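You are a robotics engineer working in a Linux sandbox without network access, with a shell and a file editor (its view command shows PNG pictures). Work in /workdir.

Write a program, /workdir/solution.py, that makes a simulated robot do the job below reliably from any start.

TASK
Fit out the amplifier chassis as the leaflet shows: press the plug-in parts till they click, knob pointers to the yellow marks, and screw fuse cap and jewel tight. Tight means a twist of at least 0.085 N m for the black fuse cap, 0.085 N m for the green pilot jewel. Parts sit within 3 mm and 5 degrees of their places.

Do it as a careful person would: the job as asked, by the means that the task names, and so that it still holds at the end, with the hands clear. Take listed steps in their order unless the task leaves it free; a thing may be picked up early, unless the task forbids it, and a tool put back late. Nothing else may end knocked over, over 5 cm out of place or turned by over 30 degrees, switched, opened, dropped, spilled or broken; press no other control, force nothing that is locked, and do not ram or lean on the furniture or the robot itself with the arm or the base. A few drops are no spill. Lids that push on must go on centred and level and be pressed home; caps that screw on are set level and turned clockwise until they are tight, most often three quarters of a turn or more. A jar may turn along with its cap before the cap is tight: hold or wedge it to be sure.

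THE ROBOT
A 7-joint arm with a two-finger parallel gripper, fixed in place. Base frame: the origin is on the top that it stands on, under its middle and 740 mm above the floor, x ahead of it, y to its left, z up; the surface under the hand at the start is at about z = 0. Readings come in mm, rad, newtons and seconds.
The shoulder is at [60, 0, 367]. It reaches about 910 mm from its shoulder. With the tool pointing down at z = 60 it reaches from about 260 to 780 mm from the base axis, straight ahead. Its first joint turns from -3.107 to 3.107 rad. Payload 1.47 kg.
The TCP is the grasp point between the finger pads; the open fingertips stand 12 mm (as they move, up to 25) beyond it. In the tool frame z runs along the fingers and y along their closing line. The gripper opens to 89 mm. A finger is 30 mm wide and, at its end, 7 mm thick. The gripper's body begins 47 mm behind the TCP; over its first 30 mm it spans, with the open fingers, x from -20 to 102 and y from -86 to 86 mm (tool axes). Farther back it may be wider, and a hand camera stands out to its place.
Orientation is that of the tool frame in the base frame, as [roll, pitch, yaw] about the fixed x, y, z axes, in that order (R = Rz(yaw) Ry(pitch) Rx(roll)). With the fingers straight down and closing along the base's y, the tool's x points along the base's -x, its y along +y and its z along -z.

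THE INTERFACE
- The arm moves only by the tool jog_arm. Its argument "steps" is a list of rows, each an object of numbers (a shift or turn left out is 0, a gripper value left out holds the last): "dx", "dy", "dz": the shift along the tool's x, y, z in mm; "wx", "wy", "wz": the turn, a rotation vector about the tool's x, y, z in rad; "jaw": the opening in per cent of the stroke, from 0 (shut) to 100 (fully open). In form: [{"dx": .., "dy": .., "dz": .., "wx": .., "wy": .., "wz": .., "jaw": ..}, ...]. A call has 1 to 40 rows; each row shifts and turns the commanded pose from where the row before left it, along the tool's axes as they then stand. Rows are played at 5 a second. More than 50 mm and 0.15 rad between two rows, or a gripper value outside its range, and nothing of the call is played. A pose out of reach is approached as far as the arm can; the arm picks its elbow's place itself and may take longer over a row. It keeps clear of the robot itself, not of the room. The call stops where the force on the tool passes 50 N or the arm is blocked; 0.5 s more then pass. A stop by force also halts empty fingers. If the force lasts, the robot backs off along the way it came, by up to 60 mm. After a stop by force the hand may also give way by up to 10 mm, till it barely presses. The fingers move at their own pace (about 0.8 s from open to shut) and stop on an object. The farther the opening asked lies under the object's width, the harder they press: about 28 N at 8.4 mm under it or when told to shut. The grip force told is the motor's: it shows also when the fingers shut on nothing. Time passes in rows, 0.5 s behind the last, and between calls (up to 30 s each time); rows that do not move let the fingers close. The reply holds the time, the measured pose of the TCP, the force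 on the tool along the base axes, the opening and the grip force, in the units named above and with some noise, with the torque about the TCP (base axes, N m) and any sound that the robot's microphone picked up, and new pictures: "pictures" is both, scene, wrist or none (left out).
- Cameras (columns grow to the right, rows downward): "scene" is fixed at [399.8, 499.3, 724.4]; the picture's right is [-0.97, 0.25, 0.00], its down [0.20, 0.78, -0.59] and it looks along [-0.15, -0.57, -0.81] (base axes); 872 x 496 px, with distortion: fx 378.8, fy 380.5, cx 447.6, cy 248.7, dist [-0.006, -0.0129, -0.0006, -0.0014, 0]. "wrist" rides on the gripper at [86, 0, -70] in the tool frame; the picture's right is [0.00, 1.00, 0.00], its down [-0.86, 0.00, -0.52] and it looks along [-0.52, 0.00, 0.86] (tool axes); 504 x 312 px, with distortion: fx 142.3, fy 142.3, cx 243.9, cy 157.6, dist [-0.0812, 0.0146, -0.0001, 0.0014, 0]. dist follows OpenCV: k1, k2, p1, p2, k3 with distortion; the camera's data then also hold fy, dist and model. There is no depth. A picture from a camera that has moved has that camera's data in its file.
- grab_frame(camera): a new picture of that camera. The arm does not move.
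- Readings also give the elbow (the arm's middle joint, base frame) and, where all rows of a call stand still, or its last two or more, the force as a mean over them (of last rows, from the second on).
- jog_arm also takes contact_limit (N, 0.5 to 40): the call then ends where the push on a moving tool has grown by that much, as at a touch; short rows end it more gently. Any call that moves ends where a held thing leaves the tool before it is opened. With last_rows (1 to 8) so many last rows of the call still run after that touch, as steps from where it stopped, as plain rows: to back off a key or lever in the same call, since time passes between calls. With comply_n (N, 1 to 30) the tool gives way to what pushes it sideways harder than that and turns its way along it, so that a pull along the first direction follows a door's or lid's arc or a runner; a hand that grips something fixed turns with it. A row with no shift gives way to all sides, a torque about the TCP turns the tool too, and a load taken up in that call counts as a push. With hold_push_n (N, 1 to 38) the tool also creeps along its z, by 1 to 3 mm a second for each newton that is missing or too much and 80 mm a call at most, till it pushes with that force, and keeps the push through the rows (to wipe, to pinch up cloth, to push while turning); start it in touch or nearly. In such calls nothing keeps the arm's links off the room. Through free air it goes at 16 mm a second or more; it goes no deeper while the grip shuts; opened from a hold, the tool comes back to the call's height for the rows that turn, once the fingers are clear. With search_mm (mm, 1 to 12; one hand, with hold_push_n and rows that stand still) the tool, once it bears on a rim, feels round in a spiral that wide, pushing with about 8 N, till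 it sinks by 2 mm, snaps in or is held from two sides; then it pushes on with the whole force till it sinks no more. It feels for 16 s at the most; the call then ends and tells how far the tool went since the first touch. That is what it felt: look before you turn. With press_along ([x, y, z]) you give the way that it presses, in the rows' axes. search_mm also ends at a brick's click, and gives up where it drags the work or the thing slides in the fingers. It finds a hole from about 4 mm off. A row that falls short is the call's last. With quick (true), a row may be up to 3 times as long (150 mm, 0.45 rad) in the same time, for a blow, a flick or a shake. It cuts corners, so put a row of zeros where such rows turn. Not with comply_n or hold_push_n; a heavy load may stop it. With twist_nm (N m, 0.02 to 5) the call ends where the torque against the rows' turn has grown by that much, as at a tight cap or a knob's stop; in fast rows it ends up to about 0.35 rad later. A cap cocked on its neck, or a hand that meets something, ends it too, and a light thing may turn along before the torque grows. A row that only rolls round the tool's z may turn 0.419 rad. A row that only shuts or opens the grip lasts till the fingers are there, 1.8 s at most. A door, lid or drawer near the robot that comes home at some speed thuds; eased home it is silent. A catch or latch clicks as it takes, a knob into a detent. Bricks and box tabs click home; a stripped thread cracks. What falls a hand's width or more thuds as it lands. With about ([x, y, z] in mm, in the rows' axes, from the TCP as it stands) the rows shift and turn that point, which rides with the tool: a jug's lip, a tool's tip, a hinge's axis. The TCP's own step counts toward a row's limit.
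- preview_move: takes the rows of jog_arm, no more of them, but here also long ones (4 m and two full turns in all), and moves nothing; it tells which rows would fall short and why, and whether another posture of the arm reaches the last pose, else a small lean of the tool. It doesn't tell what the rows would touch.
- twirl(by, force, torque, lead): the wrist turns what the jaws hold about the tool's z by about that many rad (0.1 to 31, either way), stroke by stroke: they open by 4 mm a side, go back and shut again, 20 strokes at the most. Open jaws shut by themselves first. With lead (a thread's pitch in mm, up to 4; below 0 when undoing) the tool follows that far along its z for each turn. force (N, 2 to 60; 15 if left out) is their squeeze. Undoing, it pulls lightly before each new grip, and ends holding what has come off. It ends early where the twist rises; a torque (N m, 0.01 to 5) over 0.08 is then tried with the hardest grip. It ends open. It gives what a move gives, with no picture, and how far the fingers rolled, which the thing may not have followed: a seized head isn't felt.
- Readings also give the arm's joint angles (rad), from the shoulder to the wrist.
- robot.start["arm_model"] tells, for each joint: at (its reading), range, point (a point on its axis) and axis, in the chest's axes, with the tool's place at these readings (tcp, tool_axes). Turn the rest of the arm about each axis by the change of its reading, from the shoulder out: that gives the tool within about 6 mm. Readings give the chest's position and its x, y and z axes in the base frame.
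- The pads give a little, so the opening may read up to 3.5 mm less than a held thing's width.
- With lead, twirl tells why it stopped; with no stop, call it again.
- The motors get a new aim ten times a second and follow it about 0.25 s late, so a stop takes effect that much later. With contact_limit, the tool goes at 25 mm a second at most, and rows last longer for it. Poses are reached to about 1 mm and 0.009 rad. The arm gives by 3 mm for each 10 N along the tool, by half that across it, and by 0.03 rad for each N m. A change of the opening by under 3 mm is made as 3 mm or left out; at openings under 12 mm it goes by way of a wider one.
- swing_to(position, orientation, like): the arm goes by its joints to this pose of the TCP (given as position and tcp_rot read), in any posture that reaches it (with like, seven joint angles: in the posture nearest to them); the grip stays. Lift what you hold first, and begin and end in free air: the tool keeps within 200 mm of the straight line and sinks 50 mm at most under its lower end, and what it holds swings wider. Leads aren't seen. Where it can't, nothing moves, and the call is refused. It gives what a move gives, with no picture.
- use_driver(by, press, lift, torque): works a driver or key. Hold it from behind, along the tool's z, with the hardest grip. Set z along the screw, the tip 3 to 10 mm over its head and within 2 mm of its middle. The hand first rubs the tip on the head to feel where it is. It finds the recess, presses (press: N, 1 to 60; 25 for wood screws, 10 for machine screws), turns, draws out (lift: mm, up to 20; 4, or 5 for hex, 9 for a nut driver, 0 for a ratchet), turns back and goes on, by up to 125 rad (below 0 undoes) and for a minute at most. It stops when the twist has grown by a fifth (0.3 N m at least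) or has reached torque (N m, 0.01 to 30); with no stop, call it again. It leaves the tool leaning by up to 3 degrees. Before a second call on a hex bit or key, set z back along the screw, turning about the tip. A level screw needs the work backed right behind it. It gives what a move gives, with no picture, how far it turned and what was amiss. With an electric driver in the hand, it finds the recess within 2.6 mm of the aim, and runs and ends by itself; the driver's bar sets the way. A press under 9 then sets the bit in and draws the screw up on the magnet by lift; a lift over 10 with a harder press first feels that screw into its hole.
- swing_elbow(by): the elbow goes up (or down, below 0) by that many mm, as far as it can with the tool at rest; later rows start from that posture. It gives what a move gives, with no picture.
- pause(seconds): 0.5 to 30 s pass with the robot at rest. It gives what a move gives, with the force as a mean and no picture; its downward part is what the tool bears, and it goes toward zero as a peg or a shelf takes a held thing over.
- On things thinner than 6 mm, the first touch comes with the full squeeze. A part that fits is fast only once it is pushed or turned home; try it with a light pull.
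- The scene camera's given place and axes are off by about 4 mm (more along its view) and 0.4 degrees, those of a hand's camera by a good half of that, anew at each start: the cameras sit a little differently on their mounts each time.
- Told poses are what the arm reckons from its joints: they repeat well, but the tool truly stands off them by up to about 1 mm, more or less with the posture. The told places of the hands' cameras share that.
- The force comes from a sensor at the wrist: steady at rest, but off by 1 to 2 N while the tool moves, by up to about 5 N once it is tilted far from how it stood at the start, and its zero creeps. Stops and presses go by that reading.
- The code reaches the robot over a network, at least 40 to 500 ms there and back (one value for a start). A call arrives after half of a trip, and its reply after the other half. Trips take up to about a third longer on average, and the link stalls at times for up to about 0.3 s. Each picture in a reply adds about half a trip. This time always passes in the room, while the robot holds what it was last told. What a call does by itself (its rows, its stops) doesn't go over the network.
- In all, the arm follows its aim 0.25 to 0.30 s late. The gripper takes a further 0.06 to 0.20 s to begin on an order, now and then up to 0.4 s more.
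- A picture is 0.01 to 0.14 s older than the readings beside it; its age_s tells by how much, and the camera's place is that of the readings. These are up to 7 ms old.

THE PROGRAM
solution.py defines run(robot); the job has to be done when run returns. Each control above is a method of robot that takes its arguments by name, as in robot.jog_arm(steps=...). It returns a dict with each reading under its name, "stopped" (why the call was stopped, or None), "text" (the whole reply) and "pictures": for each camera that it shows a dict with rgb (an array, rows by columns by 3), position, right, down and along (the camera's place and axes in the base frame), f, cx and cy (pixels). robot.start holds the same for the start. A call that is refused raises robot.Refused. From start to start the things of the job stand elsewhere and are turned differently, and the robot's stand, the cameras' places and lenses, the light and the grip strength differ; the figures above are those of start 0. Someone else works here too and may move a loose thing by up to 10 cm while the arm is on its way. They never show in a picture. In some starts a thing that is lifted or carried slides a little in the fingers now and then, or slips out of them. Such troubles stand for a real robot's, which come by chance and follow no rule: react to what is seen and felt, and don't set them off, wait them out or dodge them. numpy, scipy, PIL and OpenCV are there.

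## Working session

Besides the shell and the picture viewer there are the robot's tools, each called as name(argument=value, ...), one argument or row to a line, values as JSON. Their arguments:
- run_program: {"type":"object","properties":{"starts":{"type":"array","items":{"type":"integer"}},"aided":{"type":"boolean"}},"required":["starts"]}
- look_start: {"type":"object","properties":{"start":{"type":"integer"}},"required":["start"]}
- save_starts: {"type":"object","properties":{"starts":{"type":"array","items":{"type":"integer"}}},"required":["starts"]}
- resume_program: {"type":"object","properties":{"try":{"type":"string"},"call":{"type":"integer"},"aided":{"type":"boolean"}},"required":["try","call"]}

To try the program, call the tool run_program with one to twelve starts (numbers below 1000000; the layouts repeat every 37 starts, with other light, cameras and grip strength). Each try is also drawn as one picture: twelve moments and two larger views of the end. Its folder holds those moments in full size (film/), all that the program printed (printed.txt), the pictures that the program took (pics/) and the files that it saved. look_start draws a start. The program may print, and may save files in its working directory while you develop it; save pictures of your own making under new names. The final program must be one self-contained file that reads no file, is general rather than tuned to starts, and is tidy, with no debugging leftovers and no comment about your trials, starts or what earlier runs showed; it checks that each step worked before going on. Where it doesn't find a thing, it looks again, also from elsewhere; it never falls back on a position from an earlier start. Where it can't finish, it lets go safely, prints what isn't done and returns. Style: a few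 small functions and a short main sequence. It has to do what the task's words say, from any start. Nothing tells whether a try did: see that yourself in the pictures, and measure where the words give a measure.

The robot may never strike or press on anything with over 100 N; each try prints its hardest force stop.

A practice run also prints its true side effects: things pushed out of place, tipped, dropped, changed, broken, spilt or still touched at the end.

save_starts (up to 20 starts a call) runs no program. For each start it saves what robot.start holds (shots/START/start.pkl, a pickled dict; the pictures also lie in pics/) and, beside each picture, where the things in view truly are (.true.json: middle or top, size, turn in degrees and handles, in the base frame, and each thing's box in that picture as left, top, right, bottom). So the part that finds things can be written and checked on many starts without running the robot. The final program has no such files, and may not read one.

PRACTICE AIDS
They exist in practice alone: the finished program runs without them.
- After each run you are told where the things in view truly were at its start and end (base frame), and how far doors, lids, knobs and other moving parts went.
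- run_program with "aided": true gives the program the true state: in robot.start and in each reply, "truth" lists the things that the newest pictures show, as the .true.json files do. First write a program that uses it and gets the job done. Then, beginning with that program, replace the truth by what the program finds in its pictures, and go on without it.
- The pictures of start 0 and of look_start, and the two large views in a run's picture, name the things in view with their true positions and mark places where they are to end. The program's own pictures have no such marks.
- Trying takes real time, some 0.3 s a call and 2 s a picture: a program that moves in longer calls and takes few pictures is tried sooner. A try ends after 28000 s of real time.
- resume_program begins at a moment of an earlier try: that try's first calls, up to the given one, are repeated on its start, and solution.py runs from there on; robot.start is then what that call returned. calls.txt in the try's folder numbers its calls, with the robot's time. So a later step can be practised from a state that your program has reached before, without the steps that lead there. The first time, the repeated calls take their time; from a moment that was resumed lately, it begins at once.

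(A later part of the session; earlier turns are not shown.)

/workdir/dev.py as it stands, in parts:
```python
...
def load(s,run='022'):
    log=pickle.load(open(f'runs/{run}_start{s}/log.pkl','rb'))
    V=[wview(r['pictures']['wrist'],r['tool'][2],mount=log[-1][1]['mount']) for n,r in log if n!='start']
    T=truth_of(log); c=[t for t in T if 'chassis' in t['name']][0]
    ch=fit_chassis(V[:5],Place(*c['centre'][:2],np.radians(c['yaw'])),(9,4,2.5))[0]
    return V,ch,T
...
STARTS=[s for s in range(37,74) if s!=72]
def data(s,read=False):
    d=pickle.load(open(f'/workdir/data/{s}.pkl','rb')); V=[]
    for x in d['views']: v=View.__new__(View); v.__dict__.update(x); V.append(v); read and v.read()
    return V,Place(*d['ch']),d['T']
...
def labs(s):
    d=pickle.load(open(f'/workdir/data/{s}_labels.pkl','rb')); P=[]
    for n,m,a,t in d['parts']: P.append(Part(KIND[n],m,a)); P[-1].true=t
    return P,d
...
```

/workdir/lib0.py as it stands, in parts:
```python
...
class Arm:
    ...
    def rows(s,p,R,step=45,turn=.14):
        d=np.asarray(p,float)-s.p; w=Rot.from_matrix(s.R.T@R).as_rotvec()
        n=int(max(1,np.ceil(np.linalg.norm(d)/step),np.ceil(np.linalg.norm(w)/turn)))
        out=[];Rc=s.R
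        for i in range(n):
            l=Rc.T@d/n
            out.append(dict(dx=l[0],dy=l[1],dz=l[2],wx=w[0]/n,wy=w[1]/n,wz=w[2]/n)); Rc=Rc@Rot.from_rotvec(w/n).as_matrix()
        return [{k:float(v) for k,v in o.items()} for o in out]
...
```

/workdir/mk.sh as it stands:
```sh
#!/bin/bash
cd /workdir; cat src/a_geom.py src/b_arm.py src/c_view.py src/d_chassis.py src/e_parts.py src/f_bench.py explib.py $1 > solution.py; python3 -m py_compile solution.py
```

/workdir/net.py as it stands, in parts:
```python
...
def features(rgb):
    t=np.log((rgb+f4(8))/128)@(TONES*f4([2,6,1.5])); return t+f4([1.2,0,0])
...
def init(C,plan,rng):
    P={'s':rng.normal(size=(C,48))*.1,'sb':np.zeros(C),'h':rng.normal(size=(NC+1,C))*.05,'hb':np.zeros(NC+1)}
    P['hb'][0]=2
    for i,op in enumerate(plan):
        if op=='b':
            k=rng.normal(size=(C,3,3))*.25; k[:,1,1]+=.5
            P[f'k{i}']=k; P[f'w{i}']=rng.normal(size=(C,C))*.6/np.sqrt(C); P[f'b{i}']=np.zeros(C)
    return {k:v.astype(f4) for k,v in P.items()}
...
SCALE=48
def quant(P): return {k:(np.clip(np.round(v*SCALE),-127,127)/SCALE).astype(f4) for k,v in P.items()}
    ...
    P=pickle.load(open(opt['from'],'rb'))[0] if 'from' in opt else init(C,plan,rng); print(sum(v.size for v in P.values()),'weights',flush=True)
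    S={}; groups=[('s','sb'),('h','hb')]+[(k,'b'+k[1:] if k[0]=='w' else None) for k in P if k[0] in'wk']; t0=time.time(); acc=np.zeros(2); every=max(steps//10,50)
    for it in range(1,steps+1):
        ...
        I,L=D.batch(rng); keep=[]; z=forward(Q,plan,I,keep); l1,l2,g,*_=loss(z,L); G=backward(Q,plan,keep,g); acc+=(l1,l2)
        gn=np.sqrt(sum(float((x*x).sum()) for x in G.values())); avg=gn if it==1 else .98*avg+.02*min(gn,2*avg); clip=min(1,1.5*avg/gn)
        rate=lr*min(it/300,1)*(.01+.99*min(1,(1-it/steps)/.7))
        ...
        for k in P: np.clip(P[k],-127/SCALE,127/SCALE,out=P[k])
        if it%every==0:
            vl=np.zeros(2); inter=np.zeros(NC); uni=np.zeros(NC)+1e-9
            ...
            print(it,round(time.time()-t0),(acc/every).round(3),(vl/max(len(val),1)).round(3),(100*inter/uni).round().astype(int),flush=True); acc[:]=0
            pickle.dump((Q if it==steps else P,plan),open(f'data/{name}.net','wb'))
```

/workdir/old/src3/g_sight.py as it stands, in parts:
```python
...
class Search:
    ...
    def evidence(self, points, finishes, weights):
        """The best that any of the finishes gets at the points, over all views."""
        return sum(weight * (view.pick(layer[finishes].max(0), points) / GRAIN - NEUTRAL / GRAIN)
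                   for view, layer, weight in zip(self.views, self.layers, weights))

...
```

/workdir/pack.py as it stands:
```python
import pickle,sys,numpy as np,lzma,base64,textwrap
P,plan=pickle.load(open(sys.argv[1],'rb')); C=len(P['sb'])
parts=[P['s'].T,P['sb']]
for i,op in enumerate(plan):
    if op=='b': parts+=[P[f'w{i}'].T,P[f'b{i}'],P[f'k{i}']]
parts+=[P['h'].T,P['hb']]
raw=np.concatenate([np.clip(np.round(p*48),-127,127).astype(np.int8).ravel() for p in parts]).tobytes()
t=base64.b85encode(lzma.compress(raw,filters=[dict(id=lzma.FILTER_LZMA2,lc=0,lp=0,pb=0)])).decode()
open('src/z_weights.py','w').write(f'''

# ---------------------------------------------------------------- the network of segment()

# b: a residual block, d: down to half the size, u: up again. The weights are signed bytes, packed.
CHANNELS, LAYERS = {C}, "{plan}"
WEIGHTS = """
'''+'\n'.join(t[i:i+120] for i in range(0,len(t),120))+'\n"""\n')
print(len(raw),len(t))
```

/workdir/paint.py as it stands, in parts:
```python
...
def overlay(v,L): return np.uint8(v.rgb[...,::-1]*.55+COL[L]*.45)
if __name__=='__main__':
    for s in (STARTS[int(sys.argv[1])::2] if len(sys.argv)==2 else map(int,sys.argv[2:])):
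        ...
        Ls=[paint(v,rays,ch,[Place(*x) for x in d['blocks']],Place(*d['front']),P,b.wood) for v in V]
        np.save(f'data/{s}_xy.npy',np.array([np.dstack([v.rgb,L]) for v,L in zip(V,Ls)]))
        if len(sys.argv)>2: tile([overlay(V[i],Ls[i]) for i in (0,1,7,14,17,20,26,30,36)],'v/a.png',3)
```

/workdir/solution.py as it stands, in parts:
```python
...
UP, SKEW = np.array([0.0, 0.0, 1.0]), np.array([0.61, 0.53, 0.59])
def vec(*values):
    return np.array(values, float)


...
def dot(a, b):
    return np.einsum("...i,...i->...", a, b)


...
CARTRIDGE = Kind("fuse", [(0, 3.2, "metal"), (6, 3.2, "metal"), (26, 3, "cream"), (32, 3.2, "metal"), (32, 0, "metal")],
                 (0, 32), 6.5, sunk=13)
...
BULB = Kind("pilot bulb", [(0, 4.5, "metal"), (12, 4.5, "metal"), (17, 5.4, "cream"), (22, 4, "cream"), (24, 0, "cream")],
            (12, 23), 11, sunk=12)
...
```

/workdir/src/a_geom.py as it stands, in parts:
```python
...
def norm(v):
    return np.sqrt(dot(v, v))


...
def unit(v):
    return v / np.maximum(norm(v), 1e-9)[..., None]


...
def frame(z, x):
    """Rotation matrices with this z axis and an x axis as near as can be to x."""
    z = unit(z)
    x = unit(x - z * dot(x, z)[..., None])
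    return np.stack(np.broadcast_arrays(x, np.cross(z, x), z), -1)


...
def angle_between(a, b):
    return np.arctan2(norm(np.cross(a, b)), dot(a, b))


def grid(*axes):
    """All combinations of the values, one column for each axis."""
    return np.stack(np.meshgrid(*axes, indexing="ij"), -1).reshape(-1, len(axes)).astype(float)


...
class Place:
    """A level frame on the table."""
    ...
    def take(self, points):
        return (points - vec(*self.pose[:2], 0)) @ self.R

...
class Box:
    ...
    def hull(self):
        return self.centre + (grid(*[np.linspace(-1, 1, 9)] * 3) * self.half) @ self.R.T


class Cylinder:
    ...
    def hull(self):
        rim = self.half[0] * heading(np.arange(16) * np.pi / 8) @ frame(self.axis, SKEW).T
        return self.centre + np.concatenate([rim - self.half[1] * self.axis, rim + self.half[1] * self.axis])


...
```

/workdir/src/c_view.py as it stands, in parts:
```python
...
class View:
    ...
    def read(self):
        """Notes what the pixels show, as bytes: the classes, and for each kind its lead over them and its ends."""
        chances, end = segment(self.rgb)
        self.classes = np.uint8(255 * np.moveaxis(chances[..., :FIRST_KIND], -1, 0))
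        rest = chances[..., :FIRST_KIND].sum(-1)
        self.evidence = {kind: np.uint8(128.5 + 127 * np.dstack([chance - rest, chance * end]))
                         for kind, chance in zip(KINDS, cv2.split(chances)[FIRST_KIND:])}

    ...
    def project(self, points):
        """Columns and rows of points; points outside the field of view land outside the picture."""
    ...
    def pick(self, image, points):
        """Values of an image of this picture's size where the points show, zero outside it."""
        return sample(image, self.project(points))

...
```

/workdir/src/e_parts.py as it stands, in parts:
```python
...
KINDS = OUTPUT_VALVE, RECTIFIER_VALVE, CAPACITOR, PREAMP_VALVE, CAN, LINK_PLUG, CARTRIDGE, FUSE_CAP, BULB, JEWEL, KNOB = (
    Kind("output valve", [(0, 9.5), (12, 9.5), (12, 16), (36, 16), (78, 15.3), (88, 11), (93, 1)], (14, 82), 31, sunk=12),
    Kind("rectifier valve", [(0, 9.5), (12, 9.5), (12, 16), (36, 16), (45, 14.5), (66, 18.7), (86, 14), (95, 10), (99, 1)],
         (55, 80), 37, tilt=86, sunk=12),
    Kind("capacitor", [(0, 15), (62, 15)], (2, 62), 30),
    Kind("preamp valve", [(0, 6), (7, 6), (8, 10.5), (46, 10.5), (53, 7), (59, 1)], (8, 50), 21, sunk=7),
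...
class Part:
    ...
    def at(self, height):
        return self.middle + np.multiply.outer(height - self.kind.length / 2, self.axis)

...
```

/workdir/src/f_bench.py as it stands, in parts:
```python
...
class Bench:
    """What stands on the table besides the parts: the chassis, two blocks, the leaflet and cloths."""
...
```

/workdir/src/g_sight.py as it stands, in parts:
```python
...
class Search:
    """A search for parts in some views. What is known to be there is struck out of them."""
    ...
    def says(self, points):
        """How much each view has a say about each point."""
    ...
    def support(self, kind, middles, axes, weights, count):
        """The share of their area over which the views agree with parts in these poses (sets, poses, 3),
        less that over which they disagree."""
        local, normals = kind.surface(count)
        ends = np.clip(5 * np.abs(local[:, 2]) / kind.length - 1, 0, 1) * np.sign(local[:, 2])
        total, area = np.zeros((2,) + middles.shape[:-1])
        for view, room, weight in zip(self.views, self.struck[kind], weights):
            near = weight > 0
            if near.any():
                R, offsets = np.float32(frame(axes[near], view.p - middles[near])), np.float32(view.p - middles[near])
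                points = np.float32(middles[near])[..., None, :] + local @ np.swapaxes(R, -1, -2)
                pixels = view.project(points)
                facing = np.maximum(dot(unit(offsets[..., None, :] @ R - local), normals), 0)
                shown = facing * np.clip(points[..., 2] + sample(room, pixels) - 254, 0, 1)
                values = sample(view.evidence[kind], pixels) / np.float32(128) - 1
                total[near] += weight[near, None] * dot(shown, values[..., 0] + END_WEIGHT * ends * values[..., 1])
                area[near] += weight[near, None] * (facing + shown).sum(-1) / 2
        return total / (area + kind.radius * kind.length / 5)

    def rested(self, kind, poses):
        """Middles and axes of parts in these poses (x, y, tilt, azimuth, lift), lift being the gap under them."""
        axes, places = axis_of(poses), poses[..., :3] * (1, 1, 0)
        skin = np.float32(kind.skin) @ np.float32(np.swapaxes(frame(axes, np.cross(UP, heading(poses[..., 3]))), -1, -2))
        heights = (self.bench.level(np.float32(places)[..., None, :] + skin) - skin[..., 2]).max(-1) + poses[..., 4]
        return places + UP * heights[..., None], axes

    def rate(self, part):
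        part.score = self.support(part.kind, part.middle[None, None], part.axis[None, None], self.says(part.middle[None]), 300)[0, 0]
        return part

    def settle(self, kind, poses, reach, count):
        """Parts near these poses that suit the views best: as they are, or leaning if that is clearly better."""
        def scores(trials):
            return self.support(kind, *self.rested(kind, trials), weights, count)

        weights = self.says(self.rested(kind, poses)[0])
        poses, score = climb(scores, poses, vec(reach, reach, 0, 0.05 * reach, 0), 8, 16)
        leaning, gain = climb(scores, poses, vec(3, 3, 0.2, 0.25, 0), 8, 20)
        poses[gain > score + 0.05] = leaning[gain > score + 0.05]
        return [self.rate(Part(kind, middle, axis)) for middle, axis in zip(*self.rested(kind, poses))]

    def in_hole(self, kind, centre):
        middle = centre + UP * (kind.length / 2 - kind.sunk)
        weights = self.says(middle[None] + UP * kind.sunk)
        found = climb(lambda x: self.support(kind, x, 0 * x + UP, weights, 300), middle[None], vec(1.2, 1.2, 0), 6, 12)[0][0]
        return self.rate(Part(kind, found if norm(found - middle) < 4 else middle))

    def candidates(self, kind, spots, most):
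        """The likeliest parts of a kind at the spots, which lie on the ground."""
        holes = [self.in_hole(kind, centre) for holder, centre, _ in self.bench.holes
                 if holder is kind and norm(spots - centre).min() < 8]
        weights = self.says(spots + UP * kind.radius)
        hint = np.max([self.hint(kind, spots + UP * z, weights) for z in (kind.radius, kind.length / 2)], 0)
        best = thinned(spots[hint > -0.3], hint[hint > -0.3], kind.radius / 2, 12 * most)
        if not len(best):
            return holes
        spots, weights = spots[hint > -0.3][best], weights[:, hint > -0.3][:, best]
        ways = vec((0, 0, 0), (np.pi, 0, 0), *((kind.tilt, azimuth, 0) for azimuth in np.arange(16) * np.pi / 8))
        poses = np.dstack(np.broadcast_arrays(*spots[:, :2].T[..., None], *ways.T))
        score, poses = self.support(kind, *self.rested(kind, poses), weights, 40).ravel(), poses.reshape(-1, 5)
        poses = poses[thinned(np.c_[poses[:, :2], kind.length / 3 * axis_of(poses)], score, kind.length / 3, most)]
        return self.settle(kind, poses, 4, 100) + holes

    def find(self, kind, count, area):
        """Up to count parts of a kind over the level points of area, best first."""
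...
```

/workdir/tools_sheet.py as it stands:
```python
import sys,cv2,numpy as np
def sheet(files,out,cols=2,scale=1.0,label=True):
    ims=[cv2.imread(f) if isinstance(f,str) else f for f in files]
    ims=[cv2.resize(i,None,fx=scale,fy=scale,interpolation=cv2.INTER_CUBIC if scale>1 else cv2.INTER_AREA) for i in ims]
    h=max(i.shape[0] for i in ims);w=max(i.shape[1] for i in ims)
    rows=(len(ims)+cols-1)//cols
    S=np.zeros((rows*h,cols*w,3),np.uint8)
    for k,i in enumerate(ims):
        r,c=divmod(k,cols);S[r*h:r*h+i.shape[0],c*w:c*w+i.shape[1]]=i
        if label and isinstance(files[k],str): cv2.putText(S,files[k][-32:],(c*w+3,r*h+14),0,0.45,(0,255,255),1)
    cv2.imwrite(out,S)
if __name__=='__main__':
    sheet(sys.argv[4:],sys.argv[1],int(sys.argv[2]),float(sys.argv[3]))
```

```bash
cd /workdir; export OMP_NUM_THREADS=1 OPENBLAS_NUM_THREADS=1; tail -n2 /tmp/a24.log; tail -n2 /tmp/a32.log; python3 pack.py data/a24.net; cat > ev2.py <<'E'
from dev import *
import collections
E=collections.defaultdict(list); bad=[]
for s in (STARTS[::int(sys.argv[1])] if len(sys.argv)==2 else map(int,sys.argv[2:])):
    V,ch,T=data(s,True); P,d=labs(s); b=Bench(V[1:],ch)
    for i,p in enumerate(P):
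        if p.true!=True: continue
        W=[v for v in V if norm(v.p-p.middle)<240 and v.pick(v.clear,p.hull()).min()>0 and unit(p.middle-v.p)@v.R[:,2]>.8]
        if len(W)<2: continue
        W=sorted(W,key=lambda v:norm(v.p-p.middle))[:4]; w2=max(W[1:],key=lambda v:angle_between(v.p-p.middle,W[0].p-p.middle))
        if angle_between(w2.p-p.middle,W[0].p-p.middle)<.5: continue
        S=Search([W[0],w2],b,[x for x in P if x is not p]); F=S.find(p.kind,1,p.middle*(1,1,0)+vec(2,1,0)+grid(np.arange(-30,31,5),np.arange(-30,31,5),[0]))
        if not F: bad.append(f'{s}.{i} none'); continue
        f=F[0]; da=np.degrees(angle_between(f.axis,p.axis)); e=f.middle-p.middle; up=abs(p.axis[2])>.9
        if da>12 or norm(e)>4: bad.append(f'{s}.{i} {p.kind.name[:4]} t{np.degrees(np.arccos(p.axis[2])):.0f} a{da:.0f} d{norm(e):.0f} s{f.score:.2f}')
        else: E[p.kind.name,up].append(np.r_[e if up else e@frame(UP,p.axis),da,f.score])
for k,v in sorted(E.items()): v=np.array(v); print(f'{k[0]:16}',k[1],len(v),v.mean(0),v.std(0),v[:,4].min().round(2))
print(*bad,sep='; ')
E
time python3 ev2.py 2
```

```text
27000 1073 [0.295 0.075] [0.395 0.104] [82 56 82 60 68 59 68 79 60 64 86 38 74 56 66 67]
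30000 1195 [0.273 0.072] [0.366 0.103] [83 62 84 65 72 62 67 80 62 70 85 40 77 58 69 68]
5000 230 [0.541 0.108] [0.546 0.12 ] [75 52 73 45 55 48 57 78 50 61 86 28 64 30 55 53]
10000 448 [0.409 0.094] [0.513 0.113] [79 54 81 48 42 48 62 79 51 64 87 31 59 46 66 53]
10577 10960
capacitor        False 1 [0.41 0.2  0.   0.25 0.75] [0. 0. 0. 0. 0.] 0.75
capacitor        True 31 [ 0.83 -0.21  0.09  0.38  1.02] [0.8  0.64 0.25 1.02 0.04] 0.91
fuse             True 12 [ 0.62 -0.05  0.    0.    0.36] [0.76 1.03 0.   0.   0.18] 0.06
knob             False 1 [-0.66 -1.17  1.09  3.23  0.92] [0. 0. 0. 0. 0.] 0.92
knob             True 46 [ 0.74 -0.13 -0.5   0.    0.97] [0.84 0.79 0.   0.   0.08] 0.71
output valve     False 1 [ 2.38 -0.45  0.    0.19  0.21] [0. 0. 0. 0. 0.] 0.21
output valve     True 31 [ 0.66  0.17 -0.5   0.    0.77] [1.17 1.07 0.   0.   0.07] 0.63
preamp valve     False 14 [-0.16 -0.38 -0.3   2.66  0.76] [0.95 1.19 0.53 2.06 0.1 ] 0.5
preamp valve     True 29 [ 0.82 -0.68 -0.5   0.    0.83] [0.78 0.86 0.   0.   0.07] 0.64
rectifier valve  False 12 [1.24 0.5  0.46 1.37 0.81] [1.58 0.98 0.24 0.85 0.07] 0.62
rectifier valve  True 2 [ 0.54 -0.74 -0.5   0.    0.57] [0.24 0.48 0.   0.   0.06] 0.51
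screening can    False 20 [-1.16  0.49  0.69  2.23  0.79] [1.11 1.28 0.74 2.09 0.06] 0.66
screening can    True 17 [ 0.7  -0.12  0.02  0.09  0.95] [1.09 0.97 0.05 0.21 0.06] 0.81
37.13 knob t180 a121 d7 s0.81; 37.14 knob t99 a103 d6 s0.72; 39.10 scre t122 a12 d3 s0.48; 43.6 prea t90 a179 d3 s0.56; 43.7 scre t90 a178 d2 s0.75; 47.14 knob t99 a13 d2 s0.72; 51.10 prea t90 a178 d3 s0.71; 51.11 scre t90 a8 d5 s0.75; 53.0 capa t27 a27 d14 s0.84; 53.9 scre t90 a177 d1 s0.61; 55.10 scre t91 a179 d1 s0.81; 55.12 knob t99 a105 d1 s0.61; 59.4 rect t86 a2 d5 s0.86; 59.5 prea t90 a176 d5 s0.82; 59.6 scre t90 a178 d1 s0.76; 59.7 prea t26 a32 d1 s0.59; 59.8 scre t90 a178 d2 s0.80; 63.0 capa t23 a23 d13 s0.78; 63.10 scre t0 a8 d5 s0.92; 63.13 knob t180 a151 d5 s0.99; 65.10 scre t89 a23 d11 s0.77; 67.5 rect t86 a1 d4 s0.84; 69.7 scre t90 a179 d1 s0.83; 71.5 prea t90 a177 d4 s0.79; 71.9 prea t90 a6 d5 s0.62
real	1m21.225s
user	1m18.715s
sys	0m2.139s
```

```bash
cd /workdir; export OMP_NUM_THREADS=1 OPENBLAS_NUM_THREADS=1; python3 - <<'E'
s=open('src/g_sight.py').read()
s=s.replace('''        """The share of their area over which the views agree with parts in these poses (sets, poses, 3),
        less that over which they disagree."""''','''        """The area over which the views agree with parts in these poses (sets, poses, 3), less that over which
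        they disagree; and the area that the parts show. Both are in units of the part's size."""''')
s=s.replace('''                facing = np.maximum(dot(unit(offsets[..., None, :] @ R - local), normals), 0)
''','''                sight = offsets[..., None, :] @ R - local
                facing = np.maximum(dot(sight, normals), 0) / norm(sight) ** 3 * dot(offsets, offsets).mean(-1)[:, None, None]
''')
s=s.replace("        return total / (area + kind.radius * kind.length / 5)\n","        return vec(total, area) / (2 * kind.radius * kind.length)\n")
s=s.replace('''        part.score = self.support(part.kind, part.middle[None, None], part.axis[None, None], self.says(part.middle[None]), 300)[0, 0]
''','''        part.score, area = self.support(part.kind, part.middle[None, None], part.axis[None, None],
                                        self.says(part.middle[None]), 300)[:, 0, 0]
        part.sureness = part.score / (area + 0.1)
''')
s=s.replace("return self.support(kind, *self.rested(kind, trials), weights, count)","return self.support(kind, *self.rested(kind, trials), weights, count)[0]")
s=s.replace("UP, weights, 300), middle","UP, weights, 300)[0], middle").replace("weights, 40).ravel()","weights, 40)[0].ravel()")
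s=s.replace("        poses[gain > score + 0.05] = leaning[gain > score + 0.05]\n","        poses[gain > score + 0.03] = leaning[gain > score + 0.03]\n")
open('src/g_sight.py','w').write(s)
s=open('src/c_view.py').read()
s=s.replace('''        self.evidence = {kind: np.uint8(128.5 + 127 * np.dstack([chance - rest, chance * end]))
''','''        self.evidence = {kind: np.uint8(128.5 + 127 * np.dstack([np.arctanh(0.9 * (chance - rest)) / 1.48, chance * end]))
''')
open('src/c_view.py','w').write(s)
E
sed -i 's/f\.score/f.sureness/g' ev2.py; sed -i 's/\.score/.sureness/g' ev1.py; time python3 ev2.py 2
```

```text
capacitor        False 1 [0.43 0.34 0.   0.41 0.71] [0. 0. 0. 0. 0.] 0.71
capacitor        True 31 [ 0.82 -0.21  0.01  0.03  1.03] [0.72 0.68 0.04 0.17 0.05] 0.91
fuse             True 12 [ 0.6  -0.01  0.    0.    0.3 ] [0.75 1.01 0.   0.   0.15] 0.05
knob             False 2 [-0.96 -0.2   1.09  6.33  0.75] [0.16 0.91 0.28 0.06 0.11] 0.63
knob             True 45 [ 0.77 -0.13 -0.5   0.    0.92] [0.82 0.77 0.   0.   0.09] 0.64
output valve     False 1 [ 1.81 -0.35  0.    0.36  0.17] [0. 0. 0. 0. 0.] 0.17
output valve     True 31 [ 0.42  0.16 -0.5   0.    0.79] [1.13 1.09 0.   0.   0.08] 0.59
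preamp valve     False 13 [-0.12 -0.49 -0.13  2.78  0.72] [0.9  1.24 0.71 2.23 0.08] 0.49
preamp valve     True 29 [ 0.85 -0.66 -0.5   0.    0.82] [0.79 0.82 0.   0.   0.08] 0.61
rectifier valve  False 13 [1.05 0.62 0.65 1.31 0.8 ] [1.79 1.04 0.18 0.94 0.06] 0.63
rectifier valve  True 2 [ 0.85 -0.83 -0.5   0.    0.52] [0.32 0.49 0.   0.   0.08] 0.44
screening can    False 22 [-1.13  0.48  0.36  2.06  0.73] [1.   1.16 0.62 2.1  0.09] 0.43
screening can    True 18 [ 0.66 -0.11  0.    0.    0.93] [1.04 0.98 0.   0.   0.06] 0.8
37.11 knob t0 a12 d2 s0.93; 37.13 knob t180 a154 d5 s0.76; 37.14 knob t99 a81 d5 s0.63; 39.15 prea t90 a15 d5 s0.45; 43.6 prea t90 a180 d1 s0.50; 43.7 scre t90 a178 d2 s0.70; 47.4 rect t86 a2 d4 s0.91; 51.10 prea t90 a171 d5 s0.67; 51.11 scre t90 a7 d5 s0.72; 53.0 capa t27 a22 d6 s0.85; 53.9 scre t90 a177 d2 s0.56; 55.10 scre t91 a179 d1 s0.76; 55.12 knob t99 a99 d3 s0.49; 59.5 prea t90 a176 d6 s0.76; 59.6 scre t90 a177 d1 s0.70; 59.7 prea t26 a26 d1 s0.50; 59.8 scre t90 a178 d2 s0.76; 63.0 capa t23 a23 d8 s0.84; 63.13 knob t180 a161 d4 s0.92; 69.7 scre t90 a178 d1 s0.78; 71.5 prea t90 a176 d4 s0.74; 71.9 prea t90 a169 d6 s0.53
real	1m23.248s
user	1m20.990s
sys	0m1.709s
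```

```bash
cd /workdir; export OMP_NUM_THREADS=1 OPENBLAS_NUM_THREADS=1; cat > ev3.py <<'E'
from dev import *
ims=[]
def cropx(v,c,half,parts=(),size=120):
    F=frame(c-v.p,np.cross(UP,c-v.p)); g=np.linspace(-half,half,size); X=c+g[None,:,None]*-F[:,0]+g[:,None,None]*-F[:,1]; uv=v.project(X).astype(np.float32)
    im=cv2.remap(v.rgb,uv,None,cv2.INTER_CUBIC)[...,::-1].copy()
    def px(Q): d=Q-v.p; d=d/(d@F[:,2])[...,None]*norm(c-v.p); return (-(d@F[:,:2])/half+1)*size/2
    for p,col in parts: cv2.circle(im,tuple(np.int32(px(p.at(p.kind.length))).tolist()),2,col,-1)
    e=cv2.remap(v.evidence[parts[0][0].kind],uv,None,cv2.INTER_LINEAR); ev=np.dstack([np.clip(e[...,0]-(e[...,1]-128.),0,255),e[...,0],np.clip(e[...,0]+(e[...,1]-128.),0,255)]).astype(np.uint8)
    for p,col in parts: cv2.polylines(ev,[cv2.convexHull(np.int32(16*px(p.hull())))],True,col,1,cv2.LINE_AA,4)
    return np.vstack([im,ev])
if __name__=='__main__':
  for a in sys.argv[1:]:
    s,i=map(int,a.split('.')); V,ch,T=data(s); P,d=labs(s); p=P[i]
    for v in V[1:24:2]: v.read()
    b=Bench(V[1:24:2],ch); b.blocks=[Place(*x) for x in d['blocks']]
    W=[v for v in V if norm(v.p-p.middle)<240 and v.pick(v.clear,p.hull()).min()>0 and unit(p.middle-v.p)@v.R[:,2]>.8]
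    W=sorted(W,key=lambda v:norm(v.p-p.middle))[:4]
    for v in W: v.read()
    w2=max(W[1:],key=lambda v:angle_between(v.p-p.middle,W[0].p-p.middle)); W=[W[0],w2]
    S=Search(W,b,[x for x in P if x is not p]); f=S.find(p.kind,1,p.middle*(1,1,0)+vec(2,1,0)+grid(np.arange(-30,31,5),np.arange(-30,31,5),[0]))[0]
    im=np.hstack([cropx(v,p.middle,p.kind.length*.6+12,[(p,(0,255,0)),(f,(0,255,255))]) for v in W]); cv2.putText(im,f'{a} {S.rate(p).score if 0 else Search(W,b).rate(p).score:.2f} {f.score:.2f}',(2,12),0,.45,(255,255,255)); ims.append(im)
  tile(ims,'v/a.png',6)
E
python3 ev3.py 37.13 37.14 39.15 43.6 43.7 51.10 51.11 53.0 53.9 55.10 55.12 59.5 59.6 59.7 63.0 63.13 69.7 71.5
```

```text
(no output)
```

View /workdir/v/a.png

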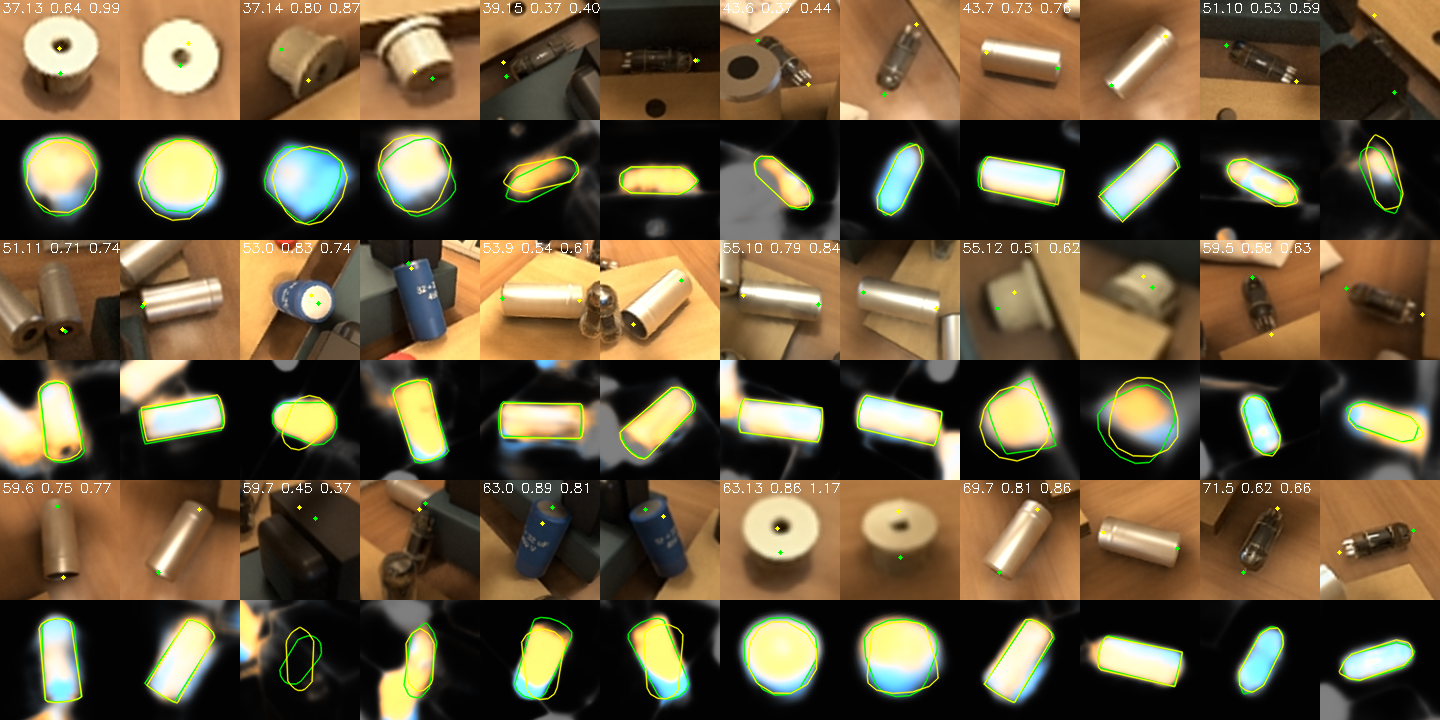

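```bash
cd /workdir; export OMP_NUM_THREADS=1 OPENBLAS_NUM_THREADS=1; cat > endnet.py <<'E'
from dev import *
N=14
def end_patch(v,grey,kind,c,out):
    F=frame(v.p-c,out); g=np.linspace(-1,1,N)*(kind.radius+3)
    X=c+g[:,None,None]*F[:,0]+g[None,:,None]*F[:,1]
    return v.pick(grey,X),v.pick(v.clear,X).min()
def build():
    rng=np.random.default_rng(0); R=[]
    for s in STARTS:
        V,ch,T=data(s); P,d=labs(s); XY=np.load(f'data/{s}_xy.npy',mmap_mode='r')
        for vi,v in enumerate(V):
            grey=None; L=XY[vi,...,3]
            for i,p in enumerate(P):
                k=p.kind
                if p.true=='unsure' or k in(CARTRIDGE,BULB): continue
                for h,sg in((0,-1),(k.length,1)):
                    c=p.at(h); dist=norm(v.p-c); cs=unit(v.p-c)@p.axis*sg
                    if dist>290 or cs<-.25 or unit(c-v.p)@v.R[:,2]<.7: continue
                    pts=p.at(h-sg*vec(1,3,5)); px=np.int32(v.project(pts)+.5)
                    if (px<0).any() or (px>=v.size).any() or ((L[px[:,1],px[:,0]].astype(int)-5)//3!=KINDS.index(k)).any(): continue
                    if grey is None: grey=np.log(v.rgb.astype(np.float32)+8)@np.float32([[1/3,-1],[1/3,0],[1/3,1]])
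                    F=frame(v.p-c,p.axis*sg); g=np.linspace(-1,1,32)*(k.radius+3)*1.4; X=c+g[:,None,None]*F[:,0]+g[None,:,None]*F[:,1]
                    if v.pick(v.clear,X[5:-5,5:-5]).min()<1: continue
                    R.append((s,i,KINDS.index(k),sg,cs,dist,p.axis[2],np.float16(v.pick(grey,X))))
    pickle.dump(R,open('data/ends.pk','wb'))
if __name__=='__main__':
    build(); R=pickle.load(open('data/ends.pk','rb')); rng=np.random.default_rng(0); rows=[]
    for k in (3,4,7,10):
        for sg in(-1,1):
            S=[r for r in R if r[2]==k and r[3]==sg and r[6]<.9]; print(KINDS[k].name,sg,len(S),len([r for r in R if r[2]==k and r[3]==sg]))
            S=[r for r in S if r[5]<210]; S=sorted([S[j] for j in rng.choice(len(S),min(20,len(S)),replace=False)],key=lambda r:r[4])
            row=[cv2.resize(np.uint8(np.clip((np.float32(r[7][...,0])-np.median(r[7][...,0]))*90+150,0,255))[::-1],(80,80),interpolation=cv2.INTER_CUBIC) for r in S]
            rows.append(np.hstack(row+[np.zeros((80,80),np.uint8)]*(20-len(row))))
    cv2.imwrite('v/a.png',np.vstack(rows))
E
time python3 endnet.py
```

```text
preamp valve -1 246 246
preamp valve 1 254 960
screening can -1 449 449
screening can 1 421 774
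fuse cap -1 205 205
fuse cap 1 205 205
knob -1 93 93
knob 1 34 957
real	0m4.320s
user	0m3.591s
sys	0m0.436s
```

View /workdir/v/a.png

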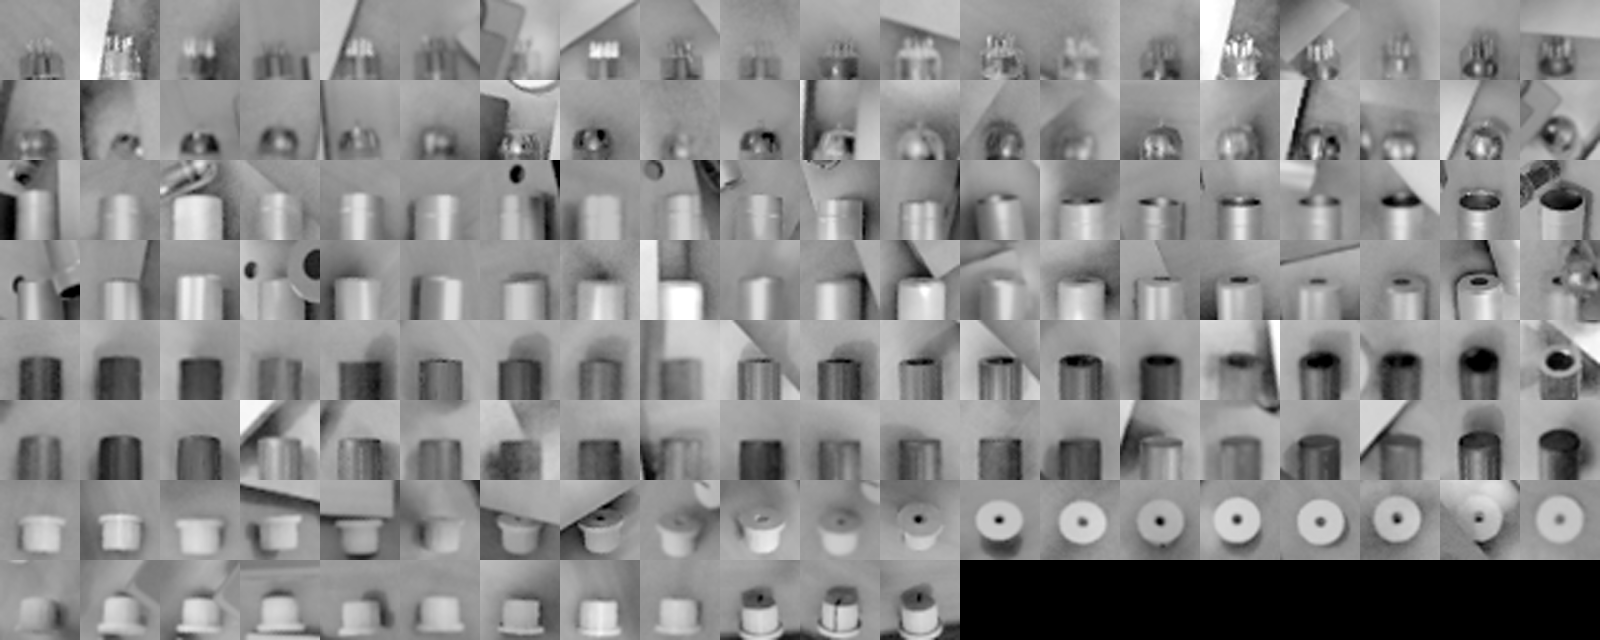

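```bash
cd /workdir; export OMP_NUM_THREADS=1 OPENBLAS_NUM_THREADS=1; cat > endnet.py <<'E'
import numpy as np,cv2,sys,pickle,time,glob
import net
f4=np.float32; S=24   # crop of S px over +-(radius+5); stored: 48 px over 1.5 times that
def build(starts):
    import dev; from dev import data,labs,norm,unit,frame,vec,KINDS
    for s in starts:
        R=[]; V,ch,T=data(s); P,d=labs(s); XY=np.load(f'data/{s}_xy.npy',mmap_mode='r')
        for vi,v in enumerate(V):
            L=XY[vi,...,3]
            for i,p in enumerate(P):
                k=p.kind
                if p.true=='unsure' or k.name=='fuse': continue
                for h,sg in((0,-1),(k.length,1)):
                    c=p.at(h); dist=norm(v.p-c); cs=unit(v.p-c)@p.axis*sg
                    if dist>300 or cs<-.3 or unit(c-v.p)@v.R[:,2]<.65: continue
                    pts=p.at(h-sg*vec(1,3,5)); px=np.int32(v.project(pts)+.5)
                    if (px<0).any() or (px>=v.size).any() or ((L[px[:,1],px[:,0]].astype(int)-5)//3!=KINDS.index(k)).any(): continue
                    F=frame(v.p-c,p.axis*sg); g=np.linspace(-1,1,48)*(k.radius+5)*1.5; X=p.at(h-3*sg)+g[None,:,None]*F[:,0]+g[:,None,None]*F[:,1]
                    if v.pick(v.clear,X[12:-12,12:-12]).min()<1: continue
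                    R.append((s,i,KINDS.index(k),sg,cs,dist,p.axis[2],k.radius+5,cv2.remap(v.rgb,v.project(X).astype(f4),None,cv2.INTER_CUBIC)))
        pickle.dump(R,open(f'data/{s}_ends.pk','wb'))
def aug(r,rng,on=1):
    t=rng.normal()*(.1+(.6*max(r[4]-.7,0)/.3))*on; z=np.exp(rng.normal()*.05*on)*47/1.5/(S+1); A=z*np.array([[np.cos(t),-np.sin(t)],[np.sin(t),np.cos(t)]])*[1,rng.choice([-1,1])]
    o=23.5+rng.normal(size=2)*[2,1.2]*on*15.7/r[7]-A@[(S+1)/2]*2 if 0 else 23.5+rng.normal(size=2)*[2,1.2]*on*15.7/r[7]-A@np.full(2,(S+1)/2)
    im=cv2.warpAffine(r[8],np.c_[A,o],(S+2,S+2),flags=cv2.INTER_LINEAR|cv2.WARP_INVERSE_MAP,borderMode=cv2.BORDER_REPLICATE).astype(f4)
    if not on: return im[1:-1,1:-1]
    if rng.random()<.3: im=cv2.GaussianBlur(im,(0,0),rng.uniform(.4,.9))
    im=(im/128)**f4(np.exp(rng.normal()*.1))*f4(128*np.exp(rng.normal()*.25+rng.normal()*f4([.05,0,-.05])+rng.normal(size=3)*.015))
    return np.clip(im+rng.standard_normal(im.shape,f4)*f4(rng.uniform(0,2.5)),0,255)[1:-1,1:-1]
def dw(x,k,keep=None):
    H,W=x.shape[1:3]; p=np.pad(x,((0,0),(1,1),(1,1),(0,0))); y=0
    for i in range(3):
        for j in range(3): y=y+p[:,i:i+H,j:j+W]*k[:,i,j]
    return y,p
def mm(x,W): return (x.reshape(-1,x.shape[-1])@W).reshape(*x.shape[:-1],-1)
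fl=lambda x:x.reshape(-1,x.shape[-1])
def forward(P,plan,I,keep):
    t=net.features(np.pad(I,((0,0),(1,1),(1,1),(0,0)),'edge')); p=np.lib.stride_tricks.sliding_window_view(t,(4,4),(1,2))[:,::2,::2].reshape(len(I),S//2,S//2,48); keep.append(p); x=mm(p,P['s'].T)+P['sb']
    for i,op in enumerate(plan):
        if op=='b': a=np.maximum(mm(x,P[f'w{i}'].T)+P[f'b{i}'],0); y,pa=dw(a,P[f'k{i}']); keep.append((x,a,pa)); x=x+y
        else: x=(x[:,::2,::2]+x[:,1::2,::2]+x[:,::2,1::2]+x[:,1::2,1::2])*f4(.25)
    keep.append(x); return x.mean((1,2))@P['h'].T+P['hb']
def backward(P,plan,keep,g):
    G={}; x=keep.pop(); G['h']=g.T@x.mean((1,2)); G['hb']=g.sum(0); g=np.broadcast_to((g@P['h'])[:,None,None]/f4(x.shape[1]**2),x.shape)
    for i in range(len(plan)-1,-1,-1):
        if plan[i]=='b':
            x,a,pa=keep.pop(); H=x.shape[1]; G[f'k{i}']=np.array([[np.einsum('nhwc,nhwc->c',pa[:,u:u+H,w:w+H],g) for w in range(3)] for u in range(3)]).transpose(2,0,1)
            ga=dw(g,P[f'k{i}'][:,::-1,::-1])[0]*(a>0); G[f'w{i}']=fl(ga).T@fl(x); G[f'b{i}']=fl(ga).sum(0); g=g+mm(ga,P[f'w{i}'])
        else: g=g.repeat(2,1).repeat(2,2)*f4(.25)
    G['s']=fl(g).T@fl(keep.pop()); G['sb']=fl(g).sum(0); return G
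if __name__=='__main__':
    if sys.argv[1]=='build':
        import dev; build(list(map(int,sys.argv[2:])) or dev.STARTS); sys.exit()
    name,C,plan,steps,lr,fold=sys.argv[1],int(sys.argv[2]),sys.argv[3],int(sys.argv[4]),float(sys.argv[5]),int(sys.argv[6])
    R=[r for f in sorted(glob.glob('data/*_ends.pk')) for r in pickle.load(open(f,'rb'))]; tr=[r for r in R if r[0]%37%4!=fold]; te=[r for r in R if r[0]%37%4==fold]
    key=[(r[2],r[3],r[6]>.9) for r in tr]; import collections; cnt=collections.Counter(key); w=np.array([cnt[k]**-.6*(.3 if k[2] else 1)*(1.6 if k[0] in(3,4,7,10) else 1)*(1+max(r[4],0)) for k,r in zip(key,tr)]); w/=w.sum()
    rng=np.random.default_rng(0); P=net.init(C,plan,rng); P['h']=P['h'][:12]*0+f4(.05)*rng.standard_normal((12,C),f4); P['hb']=np.zeros(12,f4); opt=net.Soap(P); t0=time.time(); acc=0
    def fold_head(P): Q=dict(P); Q['h']=P['h'][:11]+P['h'][11]; Q['hb']=P['hb'][:11]*0+P['hb'][11]; return Q
    for it in range(1,steps+1):
        B=[tr[j] for j in rng.choice(len(tr),48,p=w)]; I=np.array([aug(r,rng) for r in B]); k=np.array([r[2] for r in B]); y=f4([r[3] for r in B]); Q=fold_head(P); Q=net.quant(Q) if it>.9*steps else Q
        keep=[]; z=forward(Q,plan,I,keep); zz=z[np.arange(48),k]; g=np.zeros_like(z); g[np.arange(48),k]=(np.tanh(zz)-.97*y)/48; acc+=np.logaddexp(0,-2*y*zz).mean()
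        G=backward(Q,plan,keep,g); G['h']=np.r_[G['h'],G['h'].sum(0)[None]]; G['hb']=np.r_[G['hb']*0,G['hb'].sum()].astype(f4)
        rate=lr*min(it/100,1)*(.01+.99*min(1,(1-it/steps)/.7)); opt.step(P,G,rate,.03); P['h'][:11]*=f4(1-rate*.5)
        if it%(steps//4)==0: print(it,round(time.time()-t0),round(acc/(steps//4),3),flush=True); acc=0
    pickle.dump((Q,plan),open(f'data/{name}.net','wb')); print(sum(v.size for v in Q.values()),'weights')
    if te:
        z=np.array([forward(Q,plan,aug(r,rng,0)[None],[])[0,r[2]]*r[3] for r in te]); by=collections.defaultdict(list)
        for r,x in zip(te,z): by[r[2],r[6]>.9].append((x,r[4],r[5],r[0],r[1]))
        for kk,v in sorted(by.items()):
            v=np.array(v); good=(v[:,1]>.35)&(v[:,2]<220); inst=collections.defaultdict(list)
            for x in v: inst[int(x[3]),int(x[4])].append(x[0])
            if not kk[1] or (v[:,0]<0).any(): print(kk,len(v),'err',(v[:,0]<0).sum(),'good views',good.sum(),'err',(v[good,0]<0).sum(),'weak',{f'{a}.{b}':round(float(np.mean(x)),1) for (a,b),x in inst.items() if np.mean(x)<.8})
E
python3 - <<'E'
s=open('net.py').read()
s=s.replace("if __name__=='__main__':",'''class Soap:
    def __init__(s,P): s.S={}; s.it=0; s.groups=[('s','sb'),('h','hb')]+[(k,'b'+k[1:] if k[0]=='w' else None) for k in P if k[0] in'wk']
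    def step(s,P,G,rate,decay=.01):
        s.it+=1; it=s.it; gn=np.sqrt(sum(float((x*x).sum()) for x in G.values())); s.avg=gn if it==1 else .98*s.avg+.02*min(gn,2*s.avg); clip=min(1,1.5*s.avg/gn)
        for k,bk in s.groups:
            g=G[k].reshape(len(G[k]),-1)*f4(clip)
            if bk: g=np.c_[g,G[bk]*f4(clip)]
            st=s.S.setdefault(k,dict(m=0*g,v=0*g,L=0,R=0,QL=np.eye(len(g),dtype=f4),QR=np.eye(g.shape[1],dtype=f4)))
            st['L']=.98*st['L']+.02*g@g.T; st['R']=.98*st['R']+.02*g.T@g; st['m']=.93*st['m']+.07*g
            if it==1: st['QL']=np.linalg.eigh(st['L'])[1]; st['QR']=np.linalg.eigh(st['R'])[1]
            elif it%10==0:
                for side,ax in(('L',0),('R',1)):
                    Q0=st['Q'+side]; o=np.argsort(-np.einsum('ij,ik,kj->j',Q0,st[side],Q0)); st['v']=np.take(st['v'],o,ax); st['Q'+side]=np.linalg.qr((st[side]+1e-12*np.eye(len(Q0),dtype=f4))@Q0[:,o])[0]
            QL,QR=st['QL'],st['QR']; st['v']=.99*st['v']+.01*(QL.T@g@QR)**2
            u=(QL@((QL.T@st['m']@QR/(1-.93**it))/(np.sqrt(st['v']/(1-.99**it))+1e-8))@QR.T*rate*(it>1)).astype(f4)
            if bk: P[bk]-=u[:,-1]; u=u[:,:-1]
            P[k]-=u.reshape(P[k].shape)+f4(decay*rate)*P[k]
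        for k in P: np.clip(P[k],-127/SCALE,127/SCALE,out=P[k])
if __name__=='__main__':''')
a,b=s.index("        gn=np.sqrt(sum(float((x*x).sum()) for x in G.values())); avg="),s.index("        if it%every==0:")
s=s[:a]+"        soap.step(P,G,lr*min(it/300,1)*(.01+.99*min(1,(1-it/steps)/.7)))\n"+s[b:]
s=s.replace("    S={}; groups=[('s','sb'),('h','hb')]+[(k,'b'+k[1:] if k[0]=='w' else None) for k in P if k[0] in'wk']; t0","    soap=Soap(P); t0")
open('net.py','w').write(s)
E
python3 endnet.py build; time python3 endnet.py e0 16 bbdbbdbb 4000 .01 0;  python3 endnet.py e1 16 bbdbbdbb 4000 .01 1
```

```text
1000 16 0.282
2000 32 0.181
3000 48 0.152
4000 64 0.13
3467 weights
(0, np.False_) 5 err 0 good views 0 err 0 weak {}
(1, np.False_) 74 err 0 good views 6 err 0 weak {}
(1, np.True_) 19 err 1 good views 16 err 1 weak {}
(2, np.False_) 26 err 12 good views 4 err 0 weak {'49.1': -0.1}
(3, np.False_) 162 err 4 good views 8 err 0 weak {}
(3, np.True_) 237 err 1 good views 151 err 0 weak {}
(4, np.False_) 244 err 36 good views 21 err 0 weak {}
(7, np.False_) 130 err 22 good views 8 err 1 weak {'41.19': 0.3}
(10, np.False_) 38 err 0 good views 9 err 0 weak {}
(10, np.True_) 275 err 4 good views 103 err 3 weak {}
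1000 17 0.279
2000 33 0.171
3000 50 0.139
4000 67 0.115
3467 weights
(0, np.False_) 4 err 0 good views 0 err 0 weak {}
(1, np.False_) 96 err 0 good views 5 err 0 weak {}
(3, np.False_) 134 err 2 good views 3 err 0 weak {}
(4, np.False_) 319 err 58 good views 16 err 0 weak {'38.7': 0.4, '46.6': 0.7, '50.11': 0.7, '58.10': 0.5}
(7, np.False_) 110 err 34 good views 10 err 0 weak {'54.19': -0.2, '66.19': 0.4}
(10, np.False_) 31 err 0 good views 8 err 0 weak {}
real	1m5.348s
user	0m59.933s
sys	0m4.563s
```

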